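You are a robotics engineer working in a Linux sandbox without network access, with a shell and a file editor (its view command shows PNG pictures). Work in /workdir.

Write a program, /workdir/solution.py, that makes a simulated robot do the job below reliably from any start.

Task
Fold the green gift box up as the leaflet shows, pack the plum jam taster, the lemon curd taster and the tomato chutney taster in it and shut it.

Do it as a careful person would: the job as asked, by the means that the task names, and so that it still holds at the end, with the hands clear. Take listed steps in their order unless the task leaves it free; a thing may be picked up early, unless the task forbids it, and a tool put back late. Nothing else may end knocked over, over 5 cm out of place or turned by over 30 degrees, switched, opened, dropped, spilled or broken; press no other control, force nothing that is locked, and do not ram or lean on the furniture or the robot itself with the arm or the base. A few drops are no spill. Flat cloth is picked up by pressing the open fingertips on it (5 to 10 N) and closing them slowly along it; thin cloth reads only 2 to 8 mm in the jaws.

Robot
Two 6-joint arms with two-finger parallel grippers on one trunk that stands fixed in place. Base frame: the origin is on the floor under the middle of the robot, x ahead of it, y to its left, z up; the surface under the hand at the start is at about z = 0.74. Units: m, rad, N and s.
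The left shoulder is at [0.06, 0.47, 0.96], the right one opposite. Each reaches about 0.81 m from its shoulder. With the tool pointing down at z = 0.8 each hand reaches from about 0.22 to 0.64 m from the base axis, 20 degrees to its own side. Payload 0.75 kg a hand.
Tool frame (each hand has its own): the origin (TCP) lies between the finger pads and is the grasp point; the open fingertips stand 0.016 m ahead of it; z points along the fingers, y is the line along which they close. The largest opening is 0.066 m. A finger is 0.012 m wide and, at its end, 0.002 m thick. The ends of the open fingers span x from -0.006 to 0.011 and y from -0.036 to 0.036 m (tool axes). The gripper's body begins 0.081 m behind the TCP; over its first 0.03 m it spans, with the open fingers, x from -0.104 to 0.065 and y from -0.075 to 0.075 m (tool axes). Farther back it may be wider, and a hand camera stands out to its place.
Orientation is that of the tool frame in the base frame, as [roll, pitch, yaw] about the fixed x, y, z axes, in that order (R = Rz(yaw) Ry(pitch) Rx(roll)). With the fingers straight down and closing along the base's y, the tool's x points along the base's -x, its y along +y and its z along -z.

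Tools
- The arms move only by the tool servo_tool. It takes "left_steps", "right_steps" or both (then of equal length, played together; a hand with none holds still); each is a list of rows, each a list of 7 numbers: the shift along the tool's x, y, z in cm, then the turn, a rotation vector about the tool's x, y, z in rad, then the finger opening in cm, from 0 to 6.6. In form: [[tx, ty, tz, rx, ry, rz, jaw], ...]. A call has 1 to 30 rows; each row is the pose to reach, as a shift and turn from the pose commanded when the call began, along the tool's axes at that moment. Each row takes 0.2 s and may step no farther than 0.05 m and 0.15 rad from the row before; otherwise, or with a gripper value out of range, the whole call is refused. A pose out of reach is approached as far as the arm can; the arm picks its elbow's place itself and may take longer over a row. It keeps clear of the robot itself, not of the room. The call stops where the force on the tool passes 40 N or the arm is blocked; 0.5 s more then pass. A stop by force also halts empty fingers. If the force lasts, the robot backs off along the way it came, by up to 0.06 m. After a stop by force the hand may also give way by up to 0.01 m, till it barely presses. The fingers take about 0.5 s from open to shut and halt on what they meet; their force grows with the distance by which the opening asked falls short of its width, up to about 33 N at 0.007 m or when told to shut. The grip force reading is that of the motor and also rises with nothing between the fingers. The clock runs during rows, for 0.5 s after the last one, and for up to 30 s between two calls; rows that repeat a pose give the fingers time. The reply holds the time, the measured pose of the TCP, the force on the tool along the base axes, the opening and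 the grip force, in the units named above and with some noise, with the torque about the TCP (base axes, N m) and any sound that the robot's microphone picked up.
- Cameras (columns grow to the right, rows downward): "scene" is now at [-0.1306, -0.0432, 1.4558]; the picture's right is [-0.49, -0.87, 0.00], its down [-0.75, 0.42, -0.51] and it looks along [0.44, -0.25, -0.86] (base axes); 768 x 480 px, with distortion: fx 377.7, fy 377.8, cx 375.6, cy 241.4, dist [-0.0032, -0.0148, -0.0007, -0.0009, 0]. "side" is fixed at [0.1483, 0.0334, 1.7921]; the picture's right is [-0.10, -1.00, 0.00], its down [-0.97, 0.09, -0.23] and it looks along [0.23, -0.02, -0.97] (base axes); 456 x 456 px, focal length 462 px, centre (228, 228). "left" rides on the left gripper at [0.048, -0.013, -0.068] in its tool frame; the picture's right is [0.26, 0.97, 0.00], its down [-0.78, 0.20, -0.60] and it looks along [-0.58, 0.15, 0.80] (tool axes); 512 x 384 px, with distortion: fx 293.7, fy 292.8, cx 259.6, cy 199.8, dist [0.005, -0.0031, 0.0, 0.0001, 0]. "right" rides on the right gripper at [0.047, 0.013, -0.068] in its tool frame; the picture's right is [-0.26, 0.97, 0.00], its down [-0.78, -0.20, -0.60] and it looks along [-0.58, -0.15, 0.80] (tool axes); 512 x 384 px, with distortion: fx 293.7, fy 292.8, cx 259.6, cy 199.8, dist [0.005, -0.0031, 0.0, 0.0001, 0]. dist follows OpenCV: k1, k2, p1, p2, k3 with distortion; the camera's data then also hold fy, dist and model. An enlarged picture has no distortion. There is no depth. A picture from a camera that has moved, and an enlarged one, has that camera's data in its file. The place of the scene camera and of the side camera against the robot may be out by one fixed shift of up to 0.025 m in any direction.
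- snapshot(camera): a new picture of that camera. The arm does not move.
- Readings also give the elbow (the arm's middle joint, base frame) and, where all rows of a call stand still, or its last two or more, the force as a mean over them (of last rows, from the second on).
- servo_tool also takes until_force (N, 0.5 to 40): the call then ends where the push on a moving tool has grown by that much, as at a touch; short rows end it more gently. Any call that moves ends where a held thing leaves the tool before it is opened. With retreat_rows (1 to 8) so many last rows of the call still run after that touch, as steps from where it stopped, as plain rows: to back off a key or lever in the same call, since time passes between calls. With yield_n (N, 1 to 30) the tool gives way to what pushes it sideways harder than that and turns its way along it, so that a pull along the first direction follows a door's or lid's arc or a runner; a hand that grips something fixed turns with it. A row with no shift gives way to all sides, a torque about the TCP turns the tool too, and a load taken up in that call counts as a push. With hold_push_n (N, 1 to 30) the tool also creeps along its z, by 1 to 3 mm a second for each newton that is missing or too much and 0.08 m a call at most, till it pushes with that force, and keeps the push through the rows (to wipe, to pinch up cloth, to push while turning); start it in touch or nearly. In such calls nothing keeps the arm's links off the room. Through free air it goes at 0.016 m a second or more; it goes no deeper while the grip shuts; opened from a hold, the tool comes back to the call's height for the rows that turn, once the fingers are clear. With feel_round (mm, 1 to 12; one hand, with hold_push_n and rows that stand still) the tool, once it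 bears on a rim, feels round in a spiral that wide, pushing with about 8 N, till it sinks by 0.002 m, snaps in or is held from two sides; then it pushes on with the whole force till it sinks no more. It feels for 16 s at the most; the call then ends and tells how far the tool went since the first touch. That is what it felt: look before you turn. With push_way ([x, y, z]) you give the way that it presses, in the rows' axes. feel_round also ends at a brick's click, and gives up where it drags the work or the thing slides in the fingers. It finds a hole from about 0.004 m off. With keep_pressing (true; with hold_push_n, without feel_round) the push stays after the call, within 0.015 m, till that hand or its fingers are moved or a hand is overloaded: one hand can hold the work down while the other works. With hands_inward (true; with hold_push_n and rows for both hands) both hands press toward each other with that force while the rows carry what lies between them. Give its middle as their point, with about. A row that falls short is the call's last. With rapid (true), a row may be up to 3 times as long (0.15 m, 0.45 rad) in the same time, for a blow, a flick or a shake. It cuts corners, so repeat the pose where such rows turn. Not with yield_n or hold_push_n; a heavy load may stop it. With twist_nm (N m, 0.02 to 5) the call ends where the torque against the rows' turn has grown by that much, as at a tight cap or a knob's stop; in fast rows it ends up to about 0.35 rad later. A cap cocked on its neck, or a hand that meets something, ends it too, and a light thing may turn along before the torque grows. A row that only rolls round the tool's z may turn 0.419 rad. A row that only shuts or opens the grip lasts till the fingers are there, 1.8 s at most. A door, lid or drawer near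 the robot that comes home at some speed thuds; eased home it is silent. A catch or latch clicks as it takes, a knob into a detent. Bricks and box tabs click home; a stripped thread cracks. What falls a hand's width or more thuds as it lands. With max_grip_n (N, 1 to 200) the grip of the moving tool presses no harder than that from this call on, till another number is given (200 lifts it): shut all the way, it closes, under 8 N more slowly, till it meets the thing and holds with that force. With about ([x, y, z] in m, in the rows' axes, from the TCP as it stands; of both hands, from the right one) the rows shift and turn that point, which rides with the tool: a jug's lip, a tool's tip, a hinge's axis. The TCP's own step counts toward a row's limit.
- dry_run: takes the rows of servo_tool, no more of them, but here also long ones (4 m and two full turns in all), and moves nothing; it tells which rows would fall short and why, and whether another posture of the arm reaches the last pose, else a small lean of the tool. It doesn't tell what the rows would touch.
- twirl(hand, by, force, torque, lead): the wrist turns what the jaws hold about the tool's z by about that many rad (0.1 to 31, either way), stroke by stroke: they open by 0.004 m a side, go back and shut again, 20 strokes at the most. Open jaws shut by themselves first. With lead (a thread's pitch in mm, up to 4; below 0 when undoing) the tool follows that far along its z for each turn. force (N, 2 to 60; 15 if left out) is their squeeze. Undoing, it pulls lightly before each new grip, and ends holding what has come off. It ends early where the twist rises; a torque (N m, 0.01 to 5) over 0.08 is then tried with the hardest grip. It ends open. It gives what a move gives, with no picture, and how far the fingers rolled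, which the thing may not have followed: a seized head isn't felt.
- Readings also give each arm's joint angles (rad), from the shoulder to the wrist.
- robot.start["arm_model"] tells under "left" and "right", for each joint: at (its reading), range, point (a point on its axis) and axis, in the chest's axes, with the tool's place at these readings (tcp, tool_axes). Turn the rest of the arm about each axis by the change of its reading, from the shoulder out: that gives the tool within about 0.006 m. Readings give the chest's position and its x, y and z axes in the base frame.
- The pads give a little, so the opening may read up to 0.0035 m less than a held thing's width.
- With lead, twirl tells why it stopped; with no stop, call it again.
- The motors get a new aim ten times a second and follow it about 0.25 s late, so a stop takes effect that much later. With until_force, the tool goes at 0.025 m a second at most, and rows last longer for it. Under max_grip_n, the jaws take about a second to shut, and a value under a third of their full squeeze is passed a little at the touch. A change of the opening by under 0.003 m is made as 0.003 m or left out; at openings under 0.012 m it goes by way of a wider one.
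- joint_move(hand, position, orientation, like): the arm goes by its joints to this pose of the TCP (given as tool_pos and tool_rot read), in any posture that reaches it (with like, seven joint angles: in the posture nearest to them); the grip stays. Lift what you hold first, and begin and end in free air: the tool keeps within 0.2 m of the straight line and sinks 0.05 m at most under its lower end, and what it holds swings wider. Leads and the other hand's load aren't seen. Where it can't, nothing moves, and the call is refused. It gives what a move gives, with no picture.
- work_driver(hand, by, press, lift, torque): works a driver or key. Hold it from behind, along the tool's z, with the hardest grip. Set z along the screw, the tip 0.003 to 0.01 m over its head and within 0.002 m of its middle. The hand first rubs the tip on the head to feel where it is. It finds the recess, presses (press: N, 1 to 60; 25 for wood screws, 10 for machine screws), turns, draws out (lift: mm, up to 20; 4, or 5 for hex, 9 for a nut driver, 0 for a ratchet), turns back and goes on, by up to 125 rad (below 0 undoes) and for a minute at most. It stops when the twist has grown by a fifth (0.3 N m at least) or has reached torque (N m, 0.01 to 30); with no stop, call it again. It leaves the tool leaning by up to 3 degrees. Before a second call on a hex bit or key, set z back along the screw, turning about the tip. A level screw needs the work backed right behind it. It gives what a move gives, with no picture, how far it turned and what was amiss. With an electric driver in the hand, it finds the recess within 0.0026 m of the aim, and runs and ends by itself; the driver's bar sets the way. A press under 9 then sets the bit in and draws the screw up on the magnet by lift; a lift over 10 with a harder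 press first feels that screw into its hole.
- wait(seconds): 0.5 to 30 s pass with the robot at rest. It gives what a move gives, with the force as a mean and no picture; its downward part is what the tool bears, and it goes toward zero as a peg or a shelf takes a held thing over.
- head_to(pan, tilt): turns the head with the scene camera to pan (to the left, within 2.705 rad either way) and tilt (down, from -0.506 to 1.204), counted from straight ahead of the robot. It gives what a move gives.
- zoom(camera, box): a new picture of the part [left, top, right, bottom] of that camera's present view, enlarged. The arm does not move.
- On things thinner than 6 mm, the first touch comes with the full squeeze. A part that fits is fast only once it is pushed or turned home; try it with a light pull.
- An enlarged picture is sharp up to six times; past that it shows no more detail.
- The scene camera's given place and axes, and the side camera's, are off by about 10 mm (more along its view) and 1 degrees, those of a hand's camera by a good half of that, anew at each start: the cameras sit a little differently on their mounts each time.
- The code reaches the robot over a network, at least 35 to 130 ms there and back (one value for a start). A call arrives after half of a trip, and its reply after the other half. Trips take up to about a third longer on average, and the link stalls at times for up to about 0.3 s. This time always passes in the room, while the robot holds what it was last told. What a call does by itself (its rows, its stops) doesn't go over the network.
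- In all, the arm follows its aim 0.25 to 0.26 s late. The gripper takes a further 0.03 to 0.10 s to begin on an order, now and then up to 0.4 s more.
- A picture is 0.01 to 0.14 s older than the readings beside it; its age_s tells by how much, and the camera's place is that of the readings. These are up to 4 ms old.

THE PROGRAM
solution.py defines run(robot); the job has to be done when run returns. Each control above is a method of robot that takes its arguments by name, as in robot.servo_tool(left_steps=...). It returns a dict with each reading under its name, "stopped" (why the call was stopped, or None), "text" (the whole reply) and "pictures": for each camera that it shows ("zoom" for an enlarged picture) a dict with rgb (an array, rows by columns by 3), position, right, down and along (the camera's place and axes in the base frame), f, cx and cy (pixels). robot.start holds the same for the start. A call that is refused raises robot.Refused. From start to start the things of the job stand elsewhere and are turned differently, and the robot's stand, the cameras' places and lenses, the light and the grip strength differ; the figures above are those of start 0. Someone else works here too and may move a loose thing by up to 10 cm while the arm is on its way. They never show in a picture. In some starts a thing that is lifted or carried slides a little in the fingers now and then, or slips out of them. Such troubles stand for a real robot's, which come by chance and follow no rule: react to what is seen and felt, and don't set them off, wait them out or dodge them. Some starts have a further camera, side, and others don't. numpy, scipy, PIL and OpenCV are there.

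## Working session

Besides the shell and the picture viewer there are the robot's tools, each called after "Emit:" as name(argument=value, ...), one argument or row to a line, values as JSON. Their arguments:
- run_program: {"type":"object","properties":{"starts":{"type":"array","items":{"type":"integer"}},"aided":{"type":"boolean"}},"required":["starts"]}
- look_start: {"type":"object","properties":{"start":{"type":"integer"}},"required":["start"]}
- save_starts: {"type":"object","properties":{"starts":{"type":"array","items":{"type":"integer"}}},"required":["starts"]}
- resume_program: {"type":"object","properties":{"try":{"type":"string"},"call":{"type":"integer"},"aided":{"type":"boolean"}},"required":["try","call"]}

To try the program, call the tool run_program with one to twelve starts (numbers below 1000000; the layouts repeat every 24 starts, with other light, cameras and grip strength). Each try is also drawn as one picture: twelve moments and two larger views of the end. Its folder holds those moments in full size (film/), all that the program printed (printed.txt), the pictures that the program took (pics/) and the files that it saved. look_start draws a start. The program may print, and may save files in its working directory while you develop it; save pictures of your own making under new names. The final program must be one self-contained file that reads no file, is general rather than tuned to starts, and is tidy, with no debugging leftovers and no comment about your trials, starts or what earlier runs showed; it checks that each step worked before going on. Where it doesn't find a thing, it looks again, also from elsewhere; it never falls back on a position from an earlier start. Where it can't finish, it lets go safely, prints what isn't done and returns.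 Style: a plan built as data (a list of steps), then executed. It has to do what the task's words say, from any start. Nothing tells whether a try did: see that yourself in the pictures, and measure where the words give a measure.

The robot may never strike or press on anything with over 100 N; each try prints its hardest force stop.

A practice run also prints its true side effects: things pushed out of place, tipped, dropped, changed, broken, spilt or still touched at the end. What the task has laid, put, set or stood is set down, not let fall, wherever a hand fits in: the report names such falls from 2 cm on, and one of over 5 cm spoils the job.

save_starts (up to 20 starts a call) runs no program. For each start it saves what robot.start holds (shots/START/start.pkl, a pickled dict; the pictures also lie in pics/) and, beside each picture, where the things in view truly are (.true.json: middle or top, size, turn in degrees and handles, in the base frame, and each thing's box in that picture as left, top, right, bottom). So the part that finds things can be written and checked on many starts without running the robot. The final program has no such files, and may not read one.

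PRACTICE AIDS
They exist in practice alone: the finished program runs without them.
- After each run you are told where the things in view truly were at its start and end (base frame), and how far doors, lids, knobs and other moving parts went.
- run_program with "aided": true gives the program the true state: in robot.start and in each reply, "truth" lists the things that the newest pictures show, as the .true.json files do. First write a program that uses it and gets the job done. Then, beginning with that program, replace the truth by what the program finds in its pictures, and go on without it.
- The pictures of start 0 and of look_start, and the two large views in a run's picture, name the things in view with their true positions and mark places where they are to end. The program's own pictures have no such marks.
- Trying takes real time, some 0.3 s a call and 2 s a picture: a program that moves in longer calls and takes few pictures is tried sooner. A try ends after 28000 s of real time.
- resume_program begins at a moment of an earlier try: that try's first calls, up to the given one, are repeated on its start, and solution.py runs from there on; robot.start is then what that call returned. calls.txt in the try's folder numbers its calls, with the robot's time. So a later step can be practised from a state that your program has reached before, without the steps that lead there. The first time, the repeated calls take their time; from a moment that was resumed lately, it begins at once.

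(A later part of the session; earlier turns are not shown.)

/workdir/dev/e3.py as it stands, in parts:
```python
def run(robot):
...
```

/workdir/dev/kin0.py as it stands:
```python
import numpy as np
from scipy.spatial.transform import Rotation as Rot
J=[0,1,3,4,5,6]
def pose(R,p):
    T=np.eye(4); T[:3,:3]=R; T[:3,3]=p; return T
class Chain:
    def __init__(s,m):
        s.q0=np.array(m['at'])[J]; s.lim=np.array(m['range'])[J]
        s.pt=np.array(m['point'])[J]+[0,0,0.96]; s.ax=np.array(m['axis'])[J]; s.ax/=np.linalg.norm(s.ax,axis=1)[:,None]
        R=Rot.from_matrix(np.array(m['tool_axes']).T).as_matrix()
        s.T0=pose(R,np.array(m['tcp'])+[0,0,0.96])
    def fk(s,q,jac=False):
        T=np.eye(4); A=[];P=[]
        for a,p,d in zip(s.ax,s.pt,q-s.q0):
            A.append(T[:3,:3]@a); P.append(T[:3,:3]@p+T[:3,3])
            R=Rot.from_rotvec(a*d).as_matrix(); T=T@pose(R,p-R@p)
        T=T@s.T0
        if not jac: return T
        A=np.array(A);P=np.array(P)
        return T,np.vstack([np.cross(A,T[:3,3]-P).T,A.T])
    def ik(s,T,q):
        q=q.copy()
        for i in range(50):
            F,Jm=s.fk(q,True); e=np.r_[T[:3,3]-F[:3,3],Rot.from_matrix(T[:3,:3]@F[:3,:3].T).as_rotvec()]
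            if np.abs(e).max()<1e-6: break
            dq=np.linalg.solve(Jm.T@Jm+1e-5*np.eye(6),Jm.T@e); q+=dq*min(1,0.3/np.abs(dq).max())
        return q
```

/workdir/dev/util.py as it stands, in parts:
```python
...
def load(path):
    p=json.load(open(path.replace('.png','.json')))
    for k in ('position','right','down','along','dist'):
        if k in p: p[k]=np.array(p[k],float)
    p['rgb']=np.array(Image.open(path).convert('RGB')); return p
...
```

```bash
cd /workdir/dev; cat > vis0.py <<'EOF'
import numpy as np, cv2
from scipy.spatial.transform import Rotation as Rot
from scipy.ndimage import map_coordinates
from kin0 import pose
HALF=[(-120.5,0),(-110.5,0),(-111.8,5),(-115.5,8.7),(-120.5,10),(-120.5,90),(-118.5,90),(-116.5,117),(-102,141.5),(-63.5,141.5),(-60,138),(-60,97),(-57.5,97),(-57.5,158.3),(-53.5,158.3),(-53.5,165),(-51.3,226.7),(51.3,226.7),(53.5,165),(53.5,158.3),(57.5,158.3),(57.5,97),(60,97),(60,138),(63.5,141.5),(103,141.5),(117.5,117),(119.5,90),(121.6,90),(121.6,82.2),(124,82.2),(125,90),(129,100),(136,110),(146,120),(159,130),(170,137.5),(204.5,137.5),(224.5,82.2),(230.7,82.2),(230.7,77),(267.7,77),(276,75.3),(283.3,70.6),(288,63.4),(289.7,55),(289.7,0)][1:]
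OUT=np.array(HALF+[(u,-v) for u,v in HALF[-2:0:-1]])
def samples(step=4):
    P=[];N=[]
    for a,b in zip(OUT,np.roll(OUT,-1,0)):
        L=np.linalg.norm(b-a); t=(b-a)/L; n=np.array([-t[1],t[0]])
        m=(a+b)/2
        if L<5 or (55<abs(m[0])<62 and 90<abs(m[1])<141): continue
        for s in np.arange(0.5,max(1,round(L/step)))/max(1,round(L/step)):
            p=a+(b-a)*s
            if 55<abs(p[0])<59 and abs(p[1])<146: continue
            if abs(p[1])>226 and 15<abs(p[0])<43: continue
            if 115<p[0]<131 and abs(p[1])<103: continue
            P.append([*p,3]);N.append([*n,0])
    return np.array(P)/1000,np.array(N)
SP,SN=samples()
def camT(p): return pose(Rot.from_matrix(np.c_[p['right'],p['down'],p['along']]).as_matrix(),p['position'])
def pix(p,C):
    z=np.maximum(C[...,2],1e-3); x=C[...,0]/z; y=C[...,1]/z
    if p.get('dist') is not None:
        k1,k2,p1,p2,k3=p['dist']; r2=np.minimum(x*x+y*y,2); g=1+k1*r2+k2*r2*r2
        x,y=x*g+2*p1*x*y+p2*(r2+2*x*x), y*g+p1*(r2+2*y*y)+2*p2*x*y
    return np.stack([p['cx']+p['f']*x,p['cy']+p.get('fy',p['f'])*y],-1)
def ap(T,X): return X@T[:3,:3].T+T[:3,3]
def green(p):
    a=cv2.GaussianBlur(p['rgb'].astype(np.float32),(0,0),0.8)
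    return (a[...,1]-a[...,0])/(a.sum(-1)+40),a.max(-1)
def delta(x): return pose(Rot.from_rotvec(x[3:]).as_matrix(),x[:3])
def fit(p,T,ranges=(40,30,20,12,8,5,3,3)):
    """T: box in camera"""
    g,br=green(p); H,W=g.shape
    for R in ranges:
        C=ap(T,SP); u=pix(p,C); n=pix(p,ap(T,SP+SN*1e-3))-u
        t=pix(p,ap(T,SP+np.cross([0,0,1],SN)*1e-3))-u; m=np.c_[t[:,1],-t[:,0]]; m/=np.linalg.norm(m,axis=1)[:,None]+1e-9; n=m*np.sign((m*n).sum(1))[:,None]
        s=np.arange(-R-3,R+3.1,0.5); Q=u[:,None]+s[None,:,None]*n[:,None]
        G=map_coordinates(g,[Q[...,1],Q[...,0]],order=1,cval=0)
        ins,out=G[:,:-12],G[:,12:]
        sc=(G[:,4:-8]-G[:,8:-4])*((ins>0.03)&(out<-0.045))
        sc=sc*np.exp(-(s[6:-6]/R)**2)[None]
        k=sc.argmax(1); ok=(sc.max(1)>0.02)&(C[:,2]>0.03)
        i=np.arange(len(k)); mid=(ins[i,k]+out[i,k])/2
        w=G[i[:,None],k[:,None]+np.arange(13)]; frac=np.clip((w-out[i,k][:,None])/(ins[i,k]-out[i,k]+1e-9)[:,None],0,1)
        d=s[k]-0.25+0.5*frac.sum(1)
        tgt=u+d[:,None]*n
        if ok.sum()<12: return T,0,9,None
        for it in range(3):
            f=lambda x:((pix(p,ap(delta(x)@T,SP[ok]))-tgt[ok])*n[ok]).sum(1)
            r=f(np.zeros(6)); Jm=np.array([(f(e*1e-5)-r)/1e-5 for e in np.eye(6)]).T
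            wt=1/(1+(r/max(0.7,R/5))**2)
            Hs=Jm.T@(Jm*wt[:,None])
            x=-np.linalg.solve(Hs+np.diag([1/0.01**2]*3+[1/0.05**2]*3)*(R/3)**2,Jm.T@(wt*r)); T=delta(x)@T
    return T,ok.sum(),np.sqrt((wt*r*r).sum()/wt.sum()),dict(H=Hs,u=u,ok=ok,tgt=tgt,n=n,r=r)
EOF
cat > t4.py <<'EOF'
import pickle
from kin0 import *; from vis0 import *
from PIL import Image
np.set_printoptions(linewidth=200,suppress=True,precision=1)
inv=np.linalg.inv
for run in('008_start0','008_start23'):
  D=pickle.load(open(f'../runs/{run}/log.pkl','rb')); B=D['B']; ims=[]; out=[]
  for i,L in enumerate(D['log']):
    if L['pic'] is None: continue
    p=L['pic']; T0=inv(camT(p))@B
    T,n,rms,info=fit(p,T0)
    im=p['rgb'].copy()
    cv2.polylines(im,[(pix(p,ap(T,np.c_[OUT,np.full(len(OUT),3)]/1000))*16).astype(np.int32)],True,(255,0,255),1,cv2.LINE_AA,4)
    if L['tag']=='pic':
        r=D['log'][i-1]['r']; h='left' if np.linalg.norm(p['position']-r['left_tool_pos'])<0.1 else 'right'
        Tr=pose(Rot.from_euler('xyz',r[h+'_tool_rot']).as_matrix(),r[h+'_tool_pos'])
        Tt=B@inv(T)@inv(camT(p))@Tr
        if run=='008_start0': print(h,n,round(rms,2),'dpos',(Tt[:3,3]-Tr[:3,3])*1000,'drot(tool)',Rot.from_matrix(Tr[:3,:3].T@Tt[:3,:3]).as_rotvec(degrees=True),np.array(r[h+'_joint angles'])[J])
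        ims.append(im); out.append(dict(h=h,T=T,info=info,p={k:v for k,v in p.items() if k!='rgb'},Tr=Tr,q=np.array(r[h+'_joint angles'])[J],n=n,rms=rms))
    else: print('scene',n,rms,(camT(p)@T)[:3,3],B[:3,3]); sc=dict(T=T,info=info)
  pickle.dump(dict(out=out,B=B,model=D['model']),open(run+'.pkl','wb'))
  if run=='008_start0':
    k=[0,1,5,6,10,11,12,13,14,15,17,23]
    Image.fromarray(np.vstack([np.hstack([cv2.resize(ims[j],(384,288)) for j in k[r*4:r*4+4]]) for r in range(3)])).save('../pics/a.png')
EOF
python3 t4.py
```

```text
scene 303 0.2047539837755161 [0.3 0.1 0.7] [0.3 0.  0.7]
left 260 0.19 dpos [ 6.2 -1.6 -2. ] drot(tool) [-0.2 -1.3  0.4] [1.2 0.3 1.7 0.  1.2 0.9]
left 244 0.2 dpos [ 6.3 -1.9 -1.4] drot(tool) [-0.2 -1.3  0.4] [1.2 0.4 1.7 0.  1.  0.9]
left 193 0.21 dpos [ 6.4 -1.5 -2.3] drot(tool) [-0.2 -1.4  0.5] [1.2 0.5 1.7 0.  1.  0.9]
left 218 0.2 dpos [ 6.3 -1.6 -1.9] drot(tool) [-0.2 -1.3  0.5] [1.2 0.4 1.7 0.  1.  0.9]
left 243 0.19 dpos [ 6.3 -2.1 -1.7] drot(tool) [-0.2 -1.3  0.5] [1.2 0.4 1.7 0.  1.  0.9]
left 213 0.23 dpos [ 6.4 -1.4 -3.1] drot(tool) [-0.6 -0.9  0.7] [0.9 0.2 2.1 0.7 0.6 0.1]
left 146 0.13 dpos [ 5.2  0.2 -4.5] drot(tool) [-0.9  0.   0.6] [ 0.6  0.4  2.2  1.5  0.9 -0.9]
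left 148 0.13 dpos [ 5.2  0.2 -4.2] drot(tool) [-1.   0.   0.6] [ 0.6  0.4  2.2  1.5  0.9 -0.9]
left 158 0.15 dpos [ 5.   0.1 -4.6] drot(tool) [-0.9  0.   0.5] [ 0.6  0.4  2.2  1.5  0.9 -0.9]
left 150 0.15 dpos [ 5.2 -0.1 -4.3] drot(tool) [-0.9 -0.   0.5] [ 0.6  0.4  2.2  1.5  0.9 -0.9]
left 131 0.19 dpos [ 4.8 -5.1 -1.4] drot(tool) [-0.9 -0.6  0.6] [ 0.8  0.3  2.   0.7  0.7 -1. ]
left 67 0.23 dpos [ 2.1  1.  -4.1] drot(tool) [-0.  -1.   0.5] [0.8 0.3 2.  0.7 0.7 1.1]
left 124 0.19 dpos [ 4.  -7.   1.6] drot(tool) [-0.7 -0.9  0.9] [ 0.9  0.3  1.9 -0.1  0.6 -0.8]
left 127 0.19 dpos [ 5.6 -4.2 -4.9] drot(tool) [-1.  -0.4  0.5] [ 0.6  0.5  1.6  0.7  1.3 -0.6]
left 138 0.17 dpos [ 4.7 -3.   0.1] drot(tool) [-0.1 -1.3  0.5] [ 1.   0.6  1.4 -0.3  0.9  0.9]
left 97 0.18 dpos [-1.2  0.9 -1.5] drot(tool) [ 0.7 -0.8  0.1] [ 0.9  0.9  0.7 -0.   1.5  2.2]
left 258 0.19 dpos [ 6.6 -1.9 -1.9] drot(tool) [-0.2 -1.4  0.4] [1.2 0.4 1.6 0.  1.2 0.9]
right 249 0.24 dpos [ 3.6  4.1 -7.1] drot(tool) [ 0.3  0.7 -2.4] [1.3 0.9 0.7 0.  1.6 1.5]
right 170 0.25 dpos [ 4.2  4.5 -6. ] drot(tool) [ 0.3  0.7 -2.2] [1.3 0.9 0.9 0.  1.4 1.5]
right 150 0.24 dpos [ 3.8  4.6 -5.8] drot(tool) [ 0.3  0.7 -2.2] [1.3 0.9 0.9 0.  1.4 1.5]
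right 124 0.24 dpos [ 4.1  4.4 -6. ] drot(tool) [ 0.3  0.8 -2.2] [1.3 0.9 0.8 0.  1.4 1.5]
right 142 0.25 dpos [ 4.1  4.7 -5.8] drot(tool) [ 0.3  0.8 -2.2] [1.3 0.9 0.9 0.  1.4 1.5]
right 190 0.21 dpos [ 5.6  5.3 -2.9] drot(tool) [ 0.4 -0.1 -1.9] [1.3 0.5 1.7 0.  0.5 1.5]
right 156 0.19 dpos [ 7.2  3.9 -0.7] drot(tool) [ 0.5 -0.8 -1.9] [1.2 0.4 2.  1.  0.1 0.5]
right 157 0.19 dpos [ 7.4  3.7 -0.4] drot(tool) [ 0.5 -0.8 -1.9] [1.2 0.4 2.  1.1 0.1 0.4]
right 155 0.19 dpos [ 7.3  3.8 -0.7] drot(tool) [ 0.5 -0.9 -1.9] [1.2 0.4 2.  1.1 0.1 0.4]
right 171 0.18 dpos [ 7.3  3.8 -0.3] drot(tool) [ 0.6 -0.8 -1.9] [1.2 0.4 2.  1.  0.1 0.5]
right 145 0.2 dpos [-2.1  4.3 -5.9] drot(tool) [ 0.3 -0.1 -1.8] [1.2 0.6 1.4 0.  0.8 0.4]
right 107 0.27 dpos [ 8.3  1.3 -6.4] drot(tool) [ 0.5 -0.1 -2.2] [1.2 0.6 1.4 0.  0.9 2.5]
right 134 0.21 dpos [-3.1 -2.5 -7.9] drot(tool) [-0.3  0.2 -2.5] [ 1.2  0.8  1.1 -0.3  1.3 -0. ]
right 131 0.2 dpos [-0.1  5.4 -1.6] drot(tool) [-0.2 -0.3 -2. ] [0.9 0.5 1.6 0.6 0.9 0.3]
right 133 0.17 dpos [ 4.1  3.5 -7.6] drot(tool) [ 0.3  0.7 -2.7] [ 1.1  1.2  0.3 -0.3  1.7  1.2]
right 138 0.14 dpos [ 4.4  3.7 -7.4] drot(tool) [ 0.3  0.6 -2.7] [ 1.1  1.2  0.3 -0.3  1.7  1.3]
right 226 0.21 dpos [-5.8  0.2 -7.3] drot(tool) [-0.2  0.2 -2.1] [ 1.1  0.3  1.8 -0.3  1.2 -0.2]
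scene 346 0.262362159196096 [0.3 0.1 0.7] [0.4 0.1 0.7]
```

View /workdir/pics/a.png

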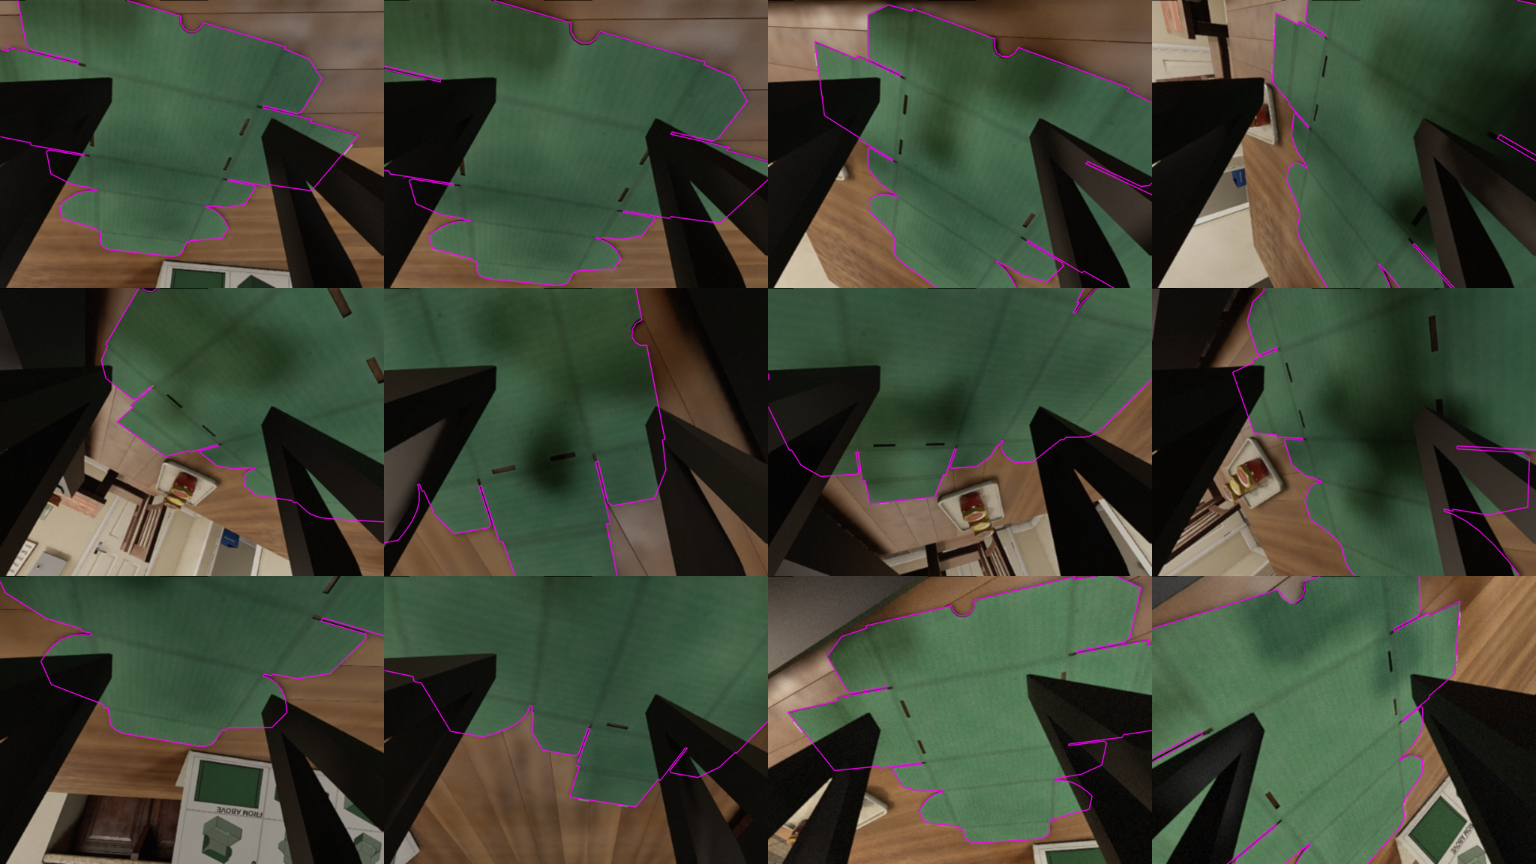

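```bash
cd /workdir/dev; cat > t5.py <<'EOF'
import pickle
from kin0 import *; from vis0 import *
from scipy.optimize import least_squares
np.set_printoptions(linewidth=200,suppress=True,precision=1)
inv=np.linalg.inv
def grav(c,q):
    T=np.eye(4); A=[];P=[]
    for a,p,d in zip(c.ax,c.pt,q-c.q0):
        A.append(T[:3,:3]@a); P.append(T[:3,:3]@p+T[:3,3]); R=Rot.from_rotvec(a*d).as_matrix(); T=T@pose(R,p-R@p)
    T=T@c.T0
    M=[(1,0.79,0.3*P[1]+0.7*P[2]),(2,0.32,0.47*P[2]+0.53*P[3]),(3,0.41,0.5*P[3]+0.5*P[4]),(4,0.115,0.55*P[4]+0.45*P[5]),(5,0.7,ap(T,np.array([-0.014,0,-0.1])))]
    return np.array([sum(np.cross(x-P[j],[0,0,-9.81*m])@A[j] for k,m,x in M if k>=j) for j in range(6)])
if __name__=='__main__':
 for run in('008_start0','008_start23'):
  D=pickle.load(open(run+'.pkl','rb'))
  for h in('left','right'):
    c=Chain(D['model'][h]); O=[o for o in D['out'] if o['h']==h and o['n']>60]
    for o in O: o['q']=c.ik(o['Tr'],o['q']); o['g']=grav(c,o['q']); o['M']=inv(o['Tr'])@camT(o['p']); o['L']=np.linalg.cholesky(inv(inv(o['info']['H'])*0.5**2*10+np.diag([1e-4**2]*3+[3e-4**2]*3)))
    for name,sk,sb in(('offs',1e-9,1e-9),('sag',1,1e-9),('back',1e-9,1),('both',1,1)):
        sig=np.r_[[0.02]*6,np.array([1e-9,.003,.003,.02,.02,.02])*sk,np.array([1e-9,.01,.01,.01,.01,.01])*sb,[.005]*3,[.015]*3,.001,.001,.01]
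        def errs(y):
            x=y*sig; E=[]
            B=D['B']@delta(np.r_[x[24:26],0,0,0,x[26]])
            for o in O:
                Tt=c.fk(o['q']+x[:6]+x[6:12]*o['g']+x[12:18]*np.tanh(o['g']/0.02))@o['M']@delta(x[18:24])
                d=inv(Tt)@B@inv(o['T']); E.append(np.r_[d[:3,3],Rot.from_matrix(d[:3,:3]).as_rotvec()])
            return np.array(E)
        s=least_squares(lambda y:np.r_[np.concatenate([o['L'].T@e for o,e in zip(O,errs(y))]),y],np.zeros(27))
        x=s.x*sig*1000; E=errs(s.x)*1000
        print(run[4:],h[0],name,int(s.cost*2),'rms',np.sqrt((E**2).mean(0)),'off',x[:6],'k',x[7:12],'b',x[13:18],'cam',x[18:24]) if name in('both',) else print(run[4:],h[0],name,int(s.cost*2),'rms',np.sqrt((E**2).mean(0)))
EOF
python3 t5.py
```

```text
start0 l offs 109 rms [0.7 1.  0.9 2.3 1.7 1.7]
start0 l sag 79 rms [0.8 1.  0.9 2.4 2.  1.4]
start0 l back 92 rms [0.6 1.  0.9 2.2 1.8 1.8]
start0 l both 76 rms [0.8 1.  0.9 2.3 2.2 1.5] off [  5.5   0.   -3.8 -10.5 -10.8   2.9] k [  0.3   1.3  -1.9  -2.  -15.6] b [ 0.  -0.9 -0.3 -0.3 -2. ] cam [  1.    2.6   3.6 -10.1   3.8   0.6]
start0 r offs 179 rms [0.5 0.9 0.5 2.5 2.1 1.1]
start0 r sag 104 rms [0.8 0.7 0.5 1.9 2.7 1.3]
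start0 r back 131 rms [0.6 0.8 0.5 2.2 2.1 1.5]
start0 r both 93 rms [0.7 0.7 0.5 2.  2.5 1.5] off [ -9.1   1.4  -6.1  14.3  -7.4 -34.1] k [-0.2  4.4 -1.6 -1.9 -4.3] b [ 0.3 -1.5 -1.7 -0.5 -1.9] cam [  5.9  -3.6   2.5  -2.3   4.9 -19.7]
start23 l offs 144 rms [1.1 1.1 0.7 3.1 3.6 1.7]
start23 l sag 112 rms [1.1 1.1 0.5 3.  3.6 1.8]
start23 l back 138 rms [1.1 1.1 0.6 3.2 3.7 1.7]
start23 l both 102 rms [1.1 1.1 0.5 3.2 3.7 1.8] off [-12.  -11.8   6.5  26.6  10.4  -4.2] k [ 0.6  1.   9.4 -1.4 17.5] b [-3.   1.6 -1.8  0.4 -0.6] cam [ 2.2  4.4 10.  11.   2.4  6. ]
start23 r offs 81 rms [0.7 0.5 0.5 1.4 1.7 1.2]
start23 r sag 62 rms [0.7 0.6 0.4 1.4 1.8 1.2]
start23 r back 67 rms [0.7 0.5 0.4 1.1 1.7 1.3]
start23 r both 55 rms [0.7 0.6 0.3 1.2 1.9 1.2] off [ 10.4  -6.8   6.6  -3.2 -29.3  -6. ] k [ 0.3 -0.9  7.8  2.7  4.7] b [-1.7  1.7 -0.8 -1.   0.5] cam [-3.9 -0.6  8.9 -9.4  4.4 -3.8]
```

```bash
cd /workdir/dev; cat > t6.py <<'EOF'
import pickle
from kin0 import *
from t5 import grav
np.set_printoptions(linewidth=200,suppress=True,precision=1)
for run in('008_start0','008_start23'):
  D=pickle.load(open(f'../runs/{run}/log.pkl','rb'))
  for h in('left','right'):
    c=Chain(D['model'][h]); prev=None; rows=[]
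    for L in D['log']:
        r=L['r']
        if h+'_joint angles' not in r: continue
        q=np.array(r[h+'_joint angles'])[J]
        T=pose(Rot.from_euler('xyz',r[h+'_tool_rot']).as_matrix(),r[h+'_tool_pos'])
        qc=c.ik(L['cmd'][h],q); qm=c.ik(T,q)
        if prev is not None and np.abs(qc-prev[0]).max()>1e-4 and L['tag']!='jump': rows.append((qc-qm,qm-prev[1],grav(c,qm),L['tag']=='move'))
        prev=qc,qm
    E,dq,G,mv=map(np.array,zip(*rows)); s=run[4:]+' '+h[0]
    for j in range(6):
        ok=(np.abs(dq[:,j])>0.004)&~mv; sg=np.sign(dq[ok,j]); A=np.c_[G[ok,j],sg]
        x=np.linalg.lstsq(A,E[ok,j],rcond=1e-4)[0]
        s+=f' | j{j} g{G[ok,j].mean():.2f} k{x[0]*1000:.1f} f{x[1]*1000:.1f} sd{np.std(A@x-E[ok,j])*1000:.1f}'
    print(s)
    if run=='008_start0' and h=='right':
        for e,d,g in zip(E[mv],dq[mv],G[mv]): print(np.sign(d).astype(int),e*1000,g*10)
EOF
python3 t6.py
```

```text
start0 l | j0 g0.00 k0.0 f3.6 sd1.0 | j1 g6.21 k-2.7 f10.3 sd2.5 | j2 g2.78 k-2.9 f6.8 sd2.5 | j3 g-0.28 k7.3 f3.3 sd2.7 | j4 g-0.11 k-8.0 f1.7 sd1.6 | j5 g0.05 k75.6 f4.6 sd3.3
start0 r | j0 g0.00 k0.0 f11.0 sd36.5 | j1 g8.24 k-2.4 f14.9 sd8.0 | j2 g3.49 k13.0 f7.9 sd95.0 | j3 g0.03 k68082.7 f81.6 sd232.3 | j4 g0.14 k843.4 f-4.6 sd54.9 | j5 g0.05 k-28403.8 f-37.1 sd134.9
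[ 1  1 -1  1  1  1] [  3.1  -8.1 -21.4  -0.6  -2.2  11.3] [ 0.  92.5 37.2  0.9 -0.2 -0. ]
[ 1  1  1 -1 -1  1] [  2.5  -4.2 -14.5   0.5   5.    2.6] [ 0.  92.7 36.6  0.9 -0.1 -0. ]
[-1 -1  1  1 -1 -1] [ -5.6 -33.5   6.7   8.8 -14.9 -11. ] [ 0.  74.3 34.7  0.7  3.5  0.4]
[-1 -1  1  1 -1 -1] [  -78.3   -16.3   196.7  1790.4   310.4 -1845.9] [ 0.  66.7 30.8  0.3  3.1  0.6]
[ 1  1 -1 -1  1 -1] [ -50.4 -145.9  302.6  115.6 -376.8 -167. ] [ 0.  79.8 37.   0.2  3.   0.1]
[ 1  1 -1 -1  1  1] [ -53.3 -150.1  314.4  120.8 -384.3 -151.6] [ 0.  78.5 35.5  0.3  1.4  0.1]
[ 1  1 -1 -1  1 -1] [ -42.3 -238.5  400.3  -38.1 -398.2   80.5] [ 0.  88.2 36.6  2.   0.5 -0.3]
[-1 -1  1  1 -1  1] [ -98.5 -103.5  254.7  358.5 -184.8 -478.6] [ 0.  76.3 34.9 -2.3  1.2  0.5]
[ 1  1 -1 -1  1  1] [ -18.6 -203.9  376.1  -92.4 -269.9  186.8] [ 0.  98.5 37.2  2.7  0.  -0.1]
[ 1  1 -1 -1  1  1] [-203.7   30.8 -122.8  256.2   39.9 1478. ] [ 0.  98.7 36.9  2.7 -0.1 -0.1]
[-1 -1  1 -1 -1 -1] [  218.4   602.2 -1045.7   271.9   392.5  1737.4] [ 0.  62.3 34.3  1.4  0.4 -0.2]
start23 l | j0 g0.00 k0.0 f4.1 sd1.8 | j1 g5.57 k-2.8 f10.1 sd3.0 | j2 g2.62 k-3.7 f8.0 sd2.4 | j3 g-0.08 k50.6 f3.2 sd3.2 | j4 g-0.26 k-1.7 f1.6 sd3.3 | j5 g0.06 k70.8 f3.9 sd4.4
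start23 r | j0 g0.00 k0.0 f6.1 sd1.1 | j1 g8.46 k-2.6 f15.2 sd2.5 | j2 g3.42 k-3.1 f9.1 sd4.2 | j3 g-0.34 k-32.7 f2.8 sd1.6 | j4 g-0.08 k-0.9 f1.7 sd2.7 | j5 g0.05 k-104.1 f4.7 sd2.8
```

```bash
cd /workdir/dev; cat > t7.py <<'EOF'
import pickle
from kin0 import *; from vis0 import *
from PIL import Image
inv=np.linalg.inv
D=pickle.load(open('../runs/008_start23/log.pkl','rb'))
P=[(i,L) for i,L in enumerate(D['log']) if L['tag']=='pic']
ims=[]
for i,L in (P[1],P[18]):
    p=L['pic']; r=D['log'][i-1]['r']; h='left' if np.linalg.norm(p['position']-r['left_tool_pos'])<0.1 else 'right'
    Tr=pose(Rot.from_euler('xyz',r[h+'_tool_rot']).as_matrix(),r[h+'_tool_pos'])
    M=inv(camT(p))@Tr; print(np.round(inv(M),4),r[h+'_width'])
    im=cv2.resize((255*(p['rgb']/255)**0.55).astype(np.uint8),None,fx=1.5,fy=1.5,interpolation=cv2.INTER_CUBIC)
    for s in(1,-1):
        def ring(d):
            w=6+d*22/73; return np.array([[w,s*(33+d*9.5/78),16-d],[w,s*(35+d*24/51),16-d],[-w,s*(35+d*24/51),16-d],[-w,s*(33+d*9.5/78),16-d]])/1000
        a=pix(p,ap(M,ring(0)))*1.5; b=pix(p,ap(M,ring(50)))*1.5
        for u,v in list(zip(a,b))+list(zip(a,np.roll(a,1,0))): cv2.line(im,tuple(u.astype(int)),tuple(v.astype(int)),(255,0,255),1)
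    ims.append(im)
Image.fromarray(np.hstack(ims)).save('../pics/a.png')
EOF
python3 t7.py
```

```text
[[ 0.2559 -0.7754 -0.5774  0.0472]
 [ 0.9667  0.2059  0.152  -0.0137]
 [ 0.001  -0.597   0.8022 -0.0668]
 [ 0.      0.      0.      1.    ]] 0.0659
[[-2.567e-01 -7.749e-01 -5.776e-01  4.790e-02]
 [ 9.665e-01 -2.062e-01 -1.528e-01  1.140e-02]
 [-7.000e-04 -5.975e-01  8.019e-01 -6.640e-02]
 [ 0.000e+00  0.000e+00  0.000e+00  1.000e+00]] 0.0659
```

View /workdir/pics/a.png

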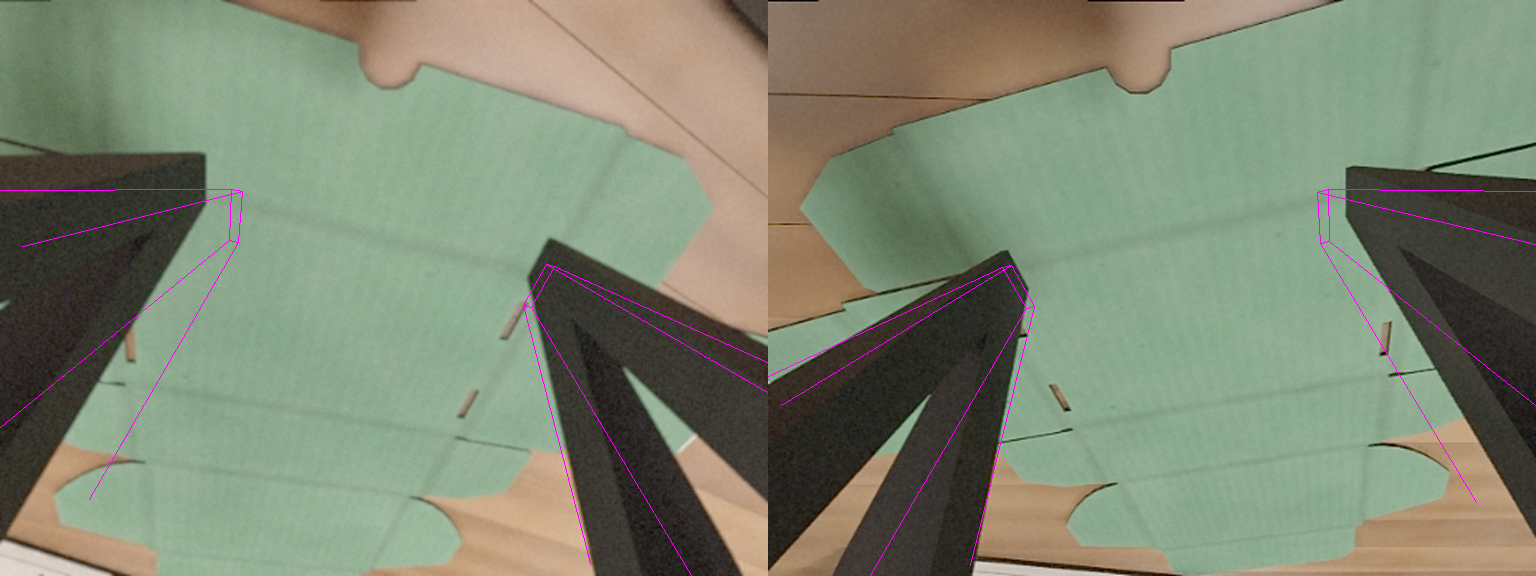

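```bash
cd /workdir/dev; cat > t8.py <<'EOF'
import pickle, util
from kin0 import *; from vis0 import *
from scipy.optimize import least_squares
from PIL import Image
np.set_printoptions(linewidth=200,suppress=True,precision=2)
inv=np.linalg.inv
G0=np.array([8.5,-3.5,8.5,-3.5,0.0,2.0,0.30,0.47,0.30,0.12]) # xf+,xb+,xf-,xb-,gap,thick,slopes
def edges(G,w):
    """sample points, tangents"""
    P=[];Tn=[]
    for s,xf,xb in((1,G[0],G[1]),(-1,G[2],G[3])):
        yi=w*500+G[4]; yo=yi+G[5]
        a=np.array([xf,s*yo,16]); b=np.array([xf,s*yi,16]); c=np.array([xb,s*yi,16])
        a0=a+np.array([G[6],s*G[7],-1])*34; c1=c+np.array([-G[8],s*G[9],-1])*34
        for p,q,ts in((a0,a,np.linspace(0,0.94,14)),(b,c,np.linspace(0.15,0.85,8)),(c,c1,np.linspace(0.06,1,14))):
            for t in ts: P.append(p+(q-p)*t); Tn.append(s*(q-p)/np.linalg.norm(q-p))
    return np.array(P)/1000,np.array(Tn)
def search(p,M,G,w,R):
    P,Tn=edges(G,w); u=pix(p,ap(M,P)); t=pix(p,ap(M,P+Tn*1e-4))-u; n=np.c_[t[:,1],-t[:,0]]; n/=np.linalg.norm(n,axis=1)[:,None]
    if 'br' not in p: p['br']=cv2.GaussianBlur(p['rgb'].astype(np.float32).max(-1),(0,0),0.8)
    n=-n*np.sign(1)
    s=np.arange(-R-3,R+3.1,0.5); Q=u[:,None]+s[None,:,None]*n[:,None]
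    Gm=map_coordinates(p['br'],[Q[...,1],Q[...,0]],order=1,cval=np.nan); ins,out=Gm[:,:-12],Gm[:,12:]
    sc=np.nan_to_num((Gm[:,8:-4]-Gm[:,4:-8])/(out+ins+10)*((ins<55)&(out>ins*1.5+15)))*np.exp(-(s[6:-6]/R)**2/2)
    k=sc.argmax(1); ok=sc.max(1)>0.08; i=np.arange(len(k))
    wv=Gm[i[:,None],k[:,None]+np.arange(13)]; frac=np.clip((out[i,k][:,None]-wv)/(out[i,k]-ins[i,k]+1e-9)[:,None],0,1)
    return np.nan_to_num(u+(s[k]-0.25+0.5*frac.sum(1))[:,None]*n),n,ok
sets=[]
for s in range(24):
    d=pickle.load(open(f'../shots/{s}/start.pkl','rb'))
    for h in('left','right'):
        p=d['pictures'][h]; Tr=pose(Rot.from_euler('xyz',d[h+'_tool_rot']).as_matrix(),d[h+'_tool_pos'])
        sets.append(dict(h=h,M0=inv(camT(p))@Tr,pics=[(p,d[h+'_width'])],x=np.zeros(6)))
sets[34]['pics']+=[(util.load('../runs/005_start17/pics/027_left.png'),0.030)]
G=G0.copy(); SIG=np.array([.004]*3+[.012]*3)
def res(S,x,G): return np.concatenate([((pix(p,ap(delta(x)@S['M0'],edges(G,w)[0]))-t)*n).sum(1)[ok] for (p,w),(t,n,ok) in zip(S['pics'],S['obs'])])
for R in(45,30,20,10,6,4,3,3):
    for S in sets: S['obs']=[search(p,delta(S['x'])@S['M0'],G,w,R) for p,w in S['pics']]
    for it in range(2):
        A=np.diag(1/np.array([2,2,2,2,1,.7,.1,.1,.1,.1])**2); b=A@(G-G0); st=[]
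        for S in sets:
            r=res(S,S['x'],G); Jx=np.array([(res(S,S['x']+e*1e-6,G)-r)/1e-6 for e in np.eye(6)]).T; Jg=np.array([(res(S,S['x'],G+e*1e-4)-r)/1e-4 for e in np.eye(10)]).T
            sg=max(1,R/3); w=1/(1+(r/(sg*0.7))**2)/sg**2
            Hx=Jx.T@(Jx*w[:,None])+np.diag(1/SIG**2); Hxg=Jx.T@(Jg*w[:,None]); bx=Jx.T@(w*r)+S['x']/SIG**2
            A+=Jg.T@(Jg*w[:,None])-Hxg.T@inv(Hx)@Hxg; b+=Jg.T@(w*r)-Hxg.T@inv(Hx)@bx; st.append((Hx,Hxg,bx)); S['r']=r
        dG=-np.linalg.solve(A,b)*(R<=20); G=G+dG
        for S,(Hx,Hxg,bx) in zip(sets,st): S['x']=S['x']-np.linalg.solve(Hx,bx+Hxg@dG)
    print(R,G,np.median(np.abs(np.concatenate([S['r'] for S in sets]))),np.mean([len(S['r']) for S in sets]))
for h in('left','right'):
    X=np.array([S['x'] for S in sets if S['h']==h and len(S['r'])>50])*1000; print(h,len(X),X.mean(0),X.std(0))
print([(len(S['r']),round(float(np.median(np.abs(S['r']))),2)) for S in sets])
EOF
python3 t8.py
```

```text
45 [ 8.5  -3.5   8.5  -3.5   0.    2.    0.3   0.47  0.3   0.12] 2.9813526787961533 68.41666666666667
30 [ 8.5  -3.5   8.5  -3.5   0.    2.    0.3   0.47  0.3   0.12] 2.188133870588147 69.91666666666667
20 [ 8.49 -1.83  8.45 -1.9  -0.06  1.91  0.2   0.42  0.32  0.08] 0.4480997275092973 69.8125
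10 [ 8.37 -1.39  8.36 -1.42 -0.21  1.93  0.21  0.42  0.34  0.09] 0.15160864117057438 70.6875
6 [ 8.26 -1.49  8.27 -1.5  -0.13  2.04  0.21  0.42  0.35  0.09] 0.10374670431767283 70.5
4 [ 8.17 -1.57  8.19 -1.56 -0.07  2.13  0.21  0.42  0.35  0.09] 0.08406796668397384 70.47916666666667
3 [ 8.13 -1.61  8.16 -1.59 -0.03  2.18  0.21  0.42  0.35  0.09] 0.07614329495852193 70.33333333333333
3 [ 8.14 -1.61  8.17 -1.59 -0.03  2.17  0.21  0.42  0.35  0.09] 0.07612344280919187 70.29166666666667
left 24 [-0.64 -0.51 -0.4  -0.14 -1.85 -1.8 ] [2.64 3.02 6.75 6.28 5.29 6.3 ]
right 22 [-0.21 -0.38  0.53  1.85 -0.14 -0.7 ] [2.72 3.49 5.83 5.48 3.42 4.23]
[(71, 0.06), (71, 0.11), (70, 0.06), (68, 0.08), (69, 0.08), (69, 0.08), (72, 0.06), (72, 0.07), (71, 0.06), (72, 0.09), (68, 0.06), (71, 0.1), (71, 0.06), (67, 0.14), (72, 0.08), (69, 0.08), (72, 0.08), (72, 0.05), (71, 0.09), (71, 0.16), (72, 0.05), (72, 0.11), (70, 0.06), (72, 0.06), (72, 0.06), (70, 0.06), (72, 0.06), (70, 0.12), (72, 0.08), (70, 0.08), (70, 0.04), (70, 0.1), (69, 0.1), (71, 0.09), (144, 0.08), (22, 0.21), (70, 0.08), (71, 0.12), (72, 0.06), (69, 0.09), (70, 0.08), (67, 0.09), (72, 0.07), (36, 0.16), (72, 0.04), (72, 0.08), (69, 0.07), (67, 0.11)]
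```

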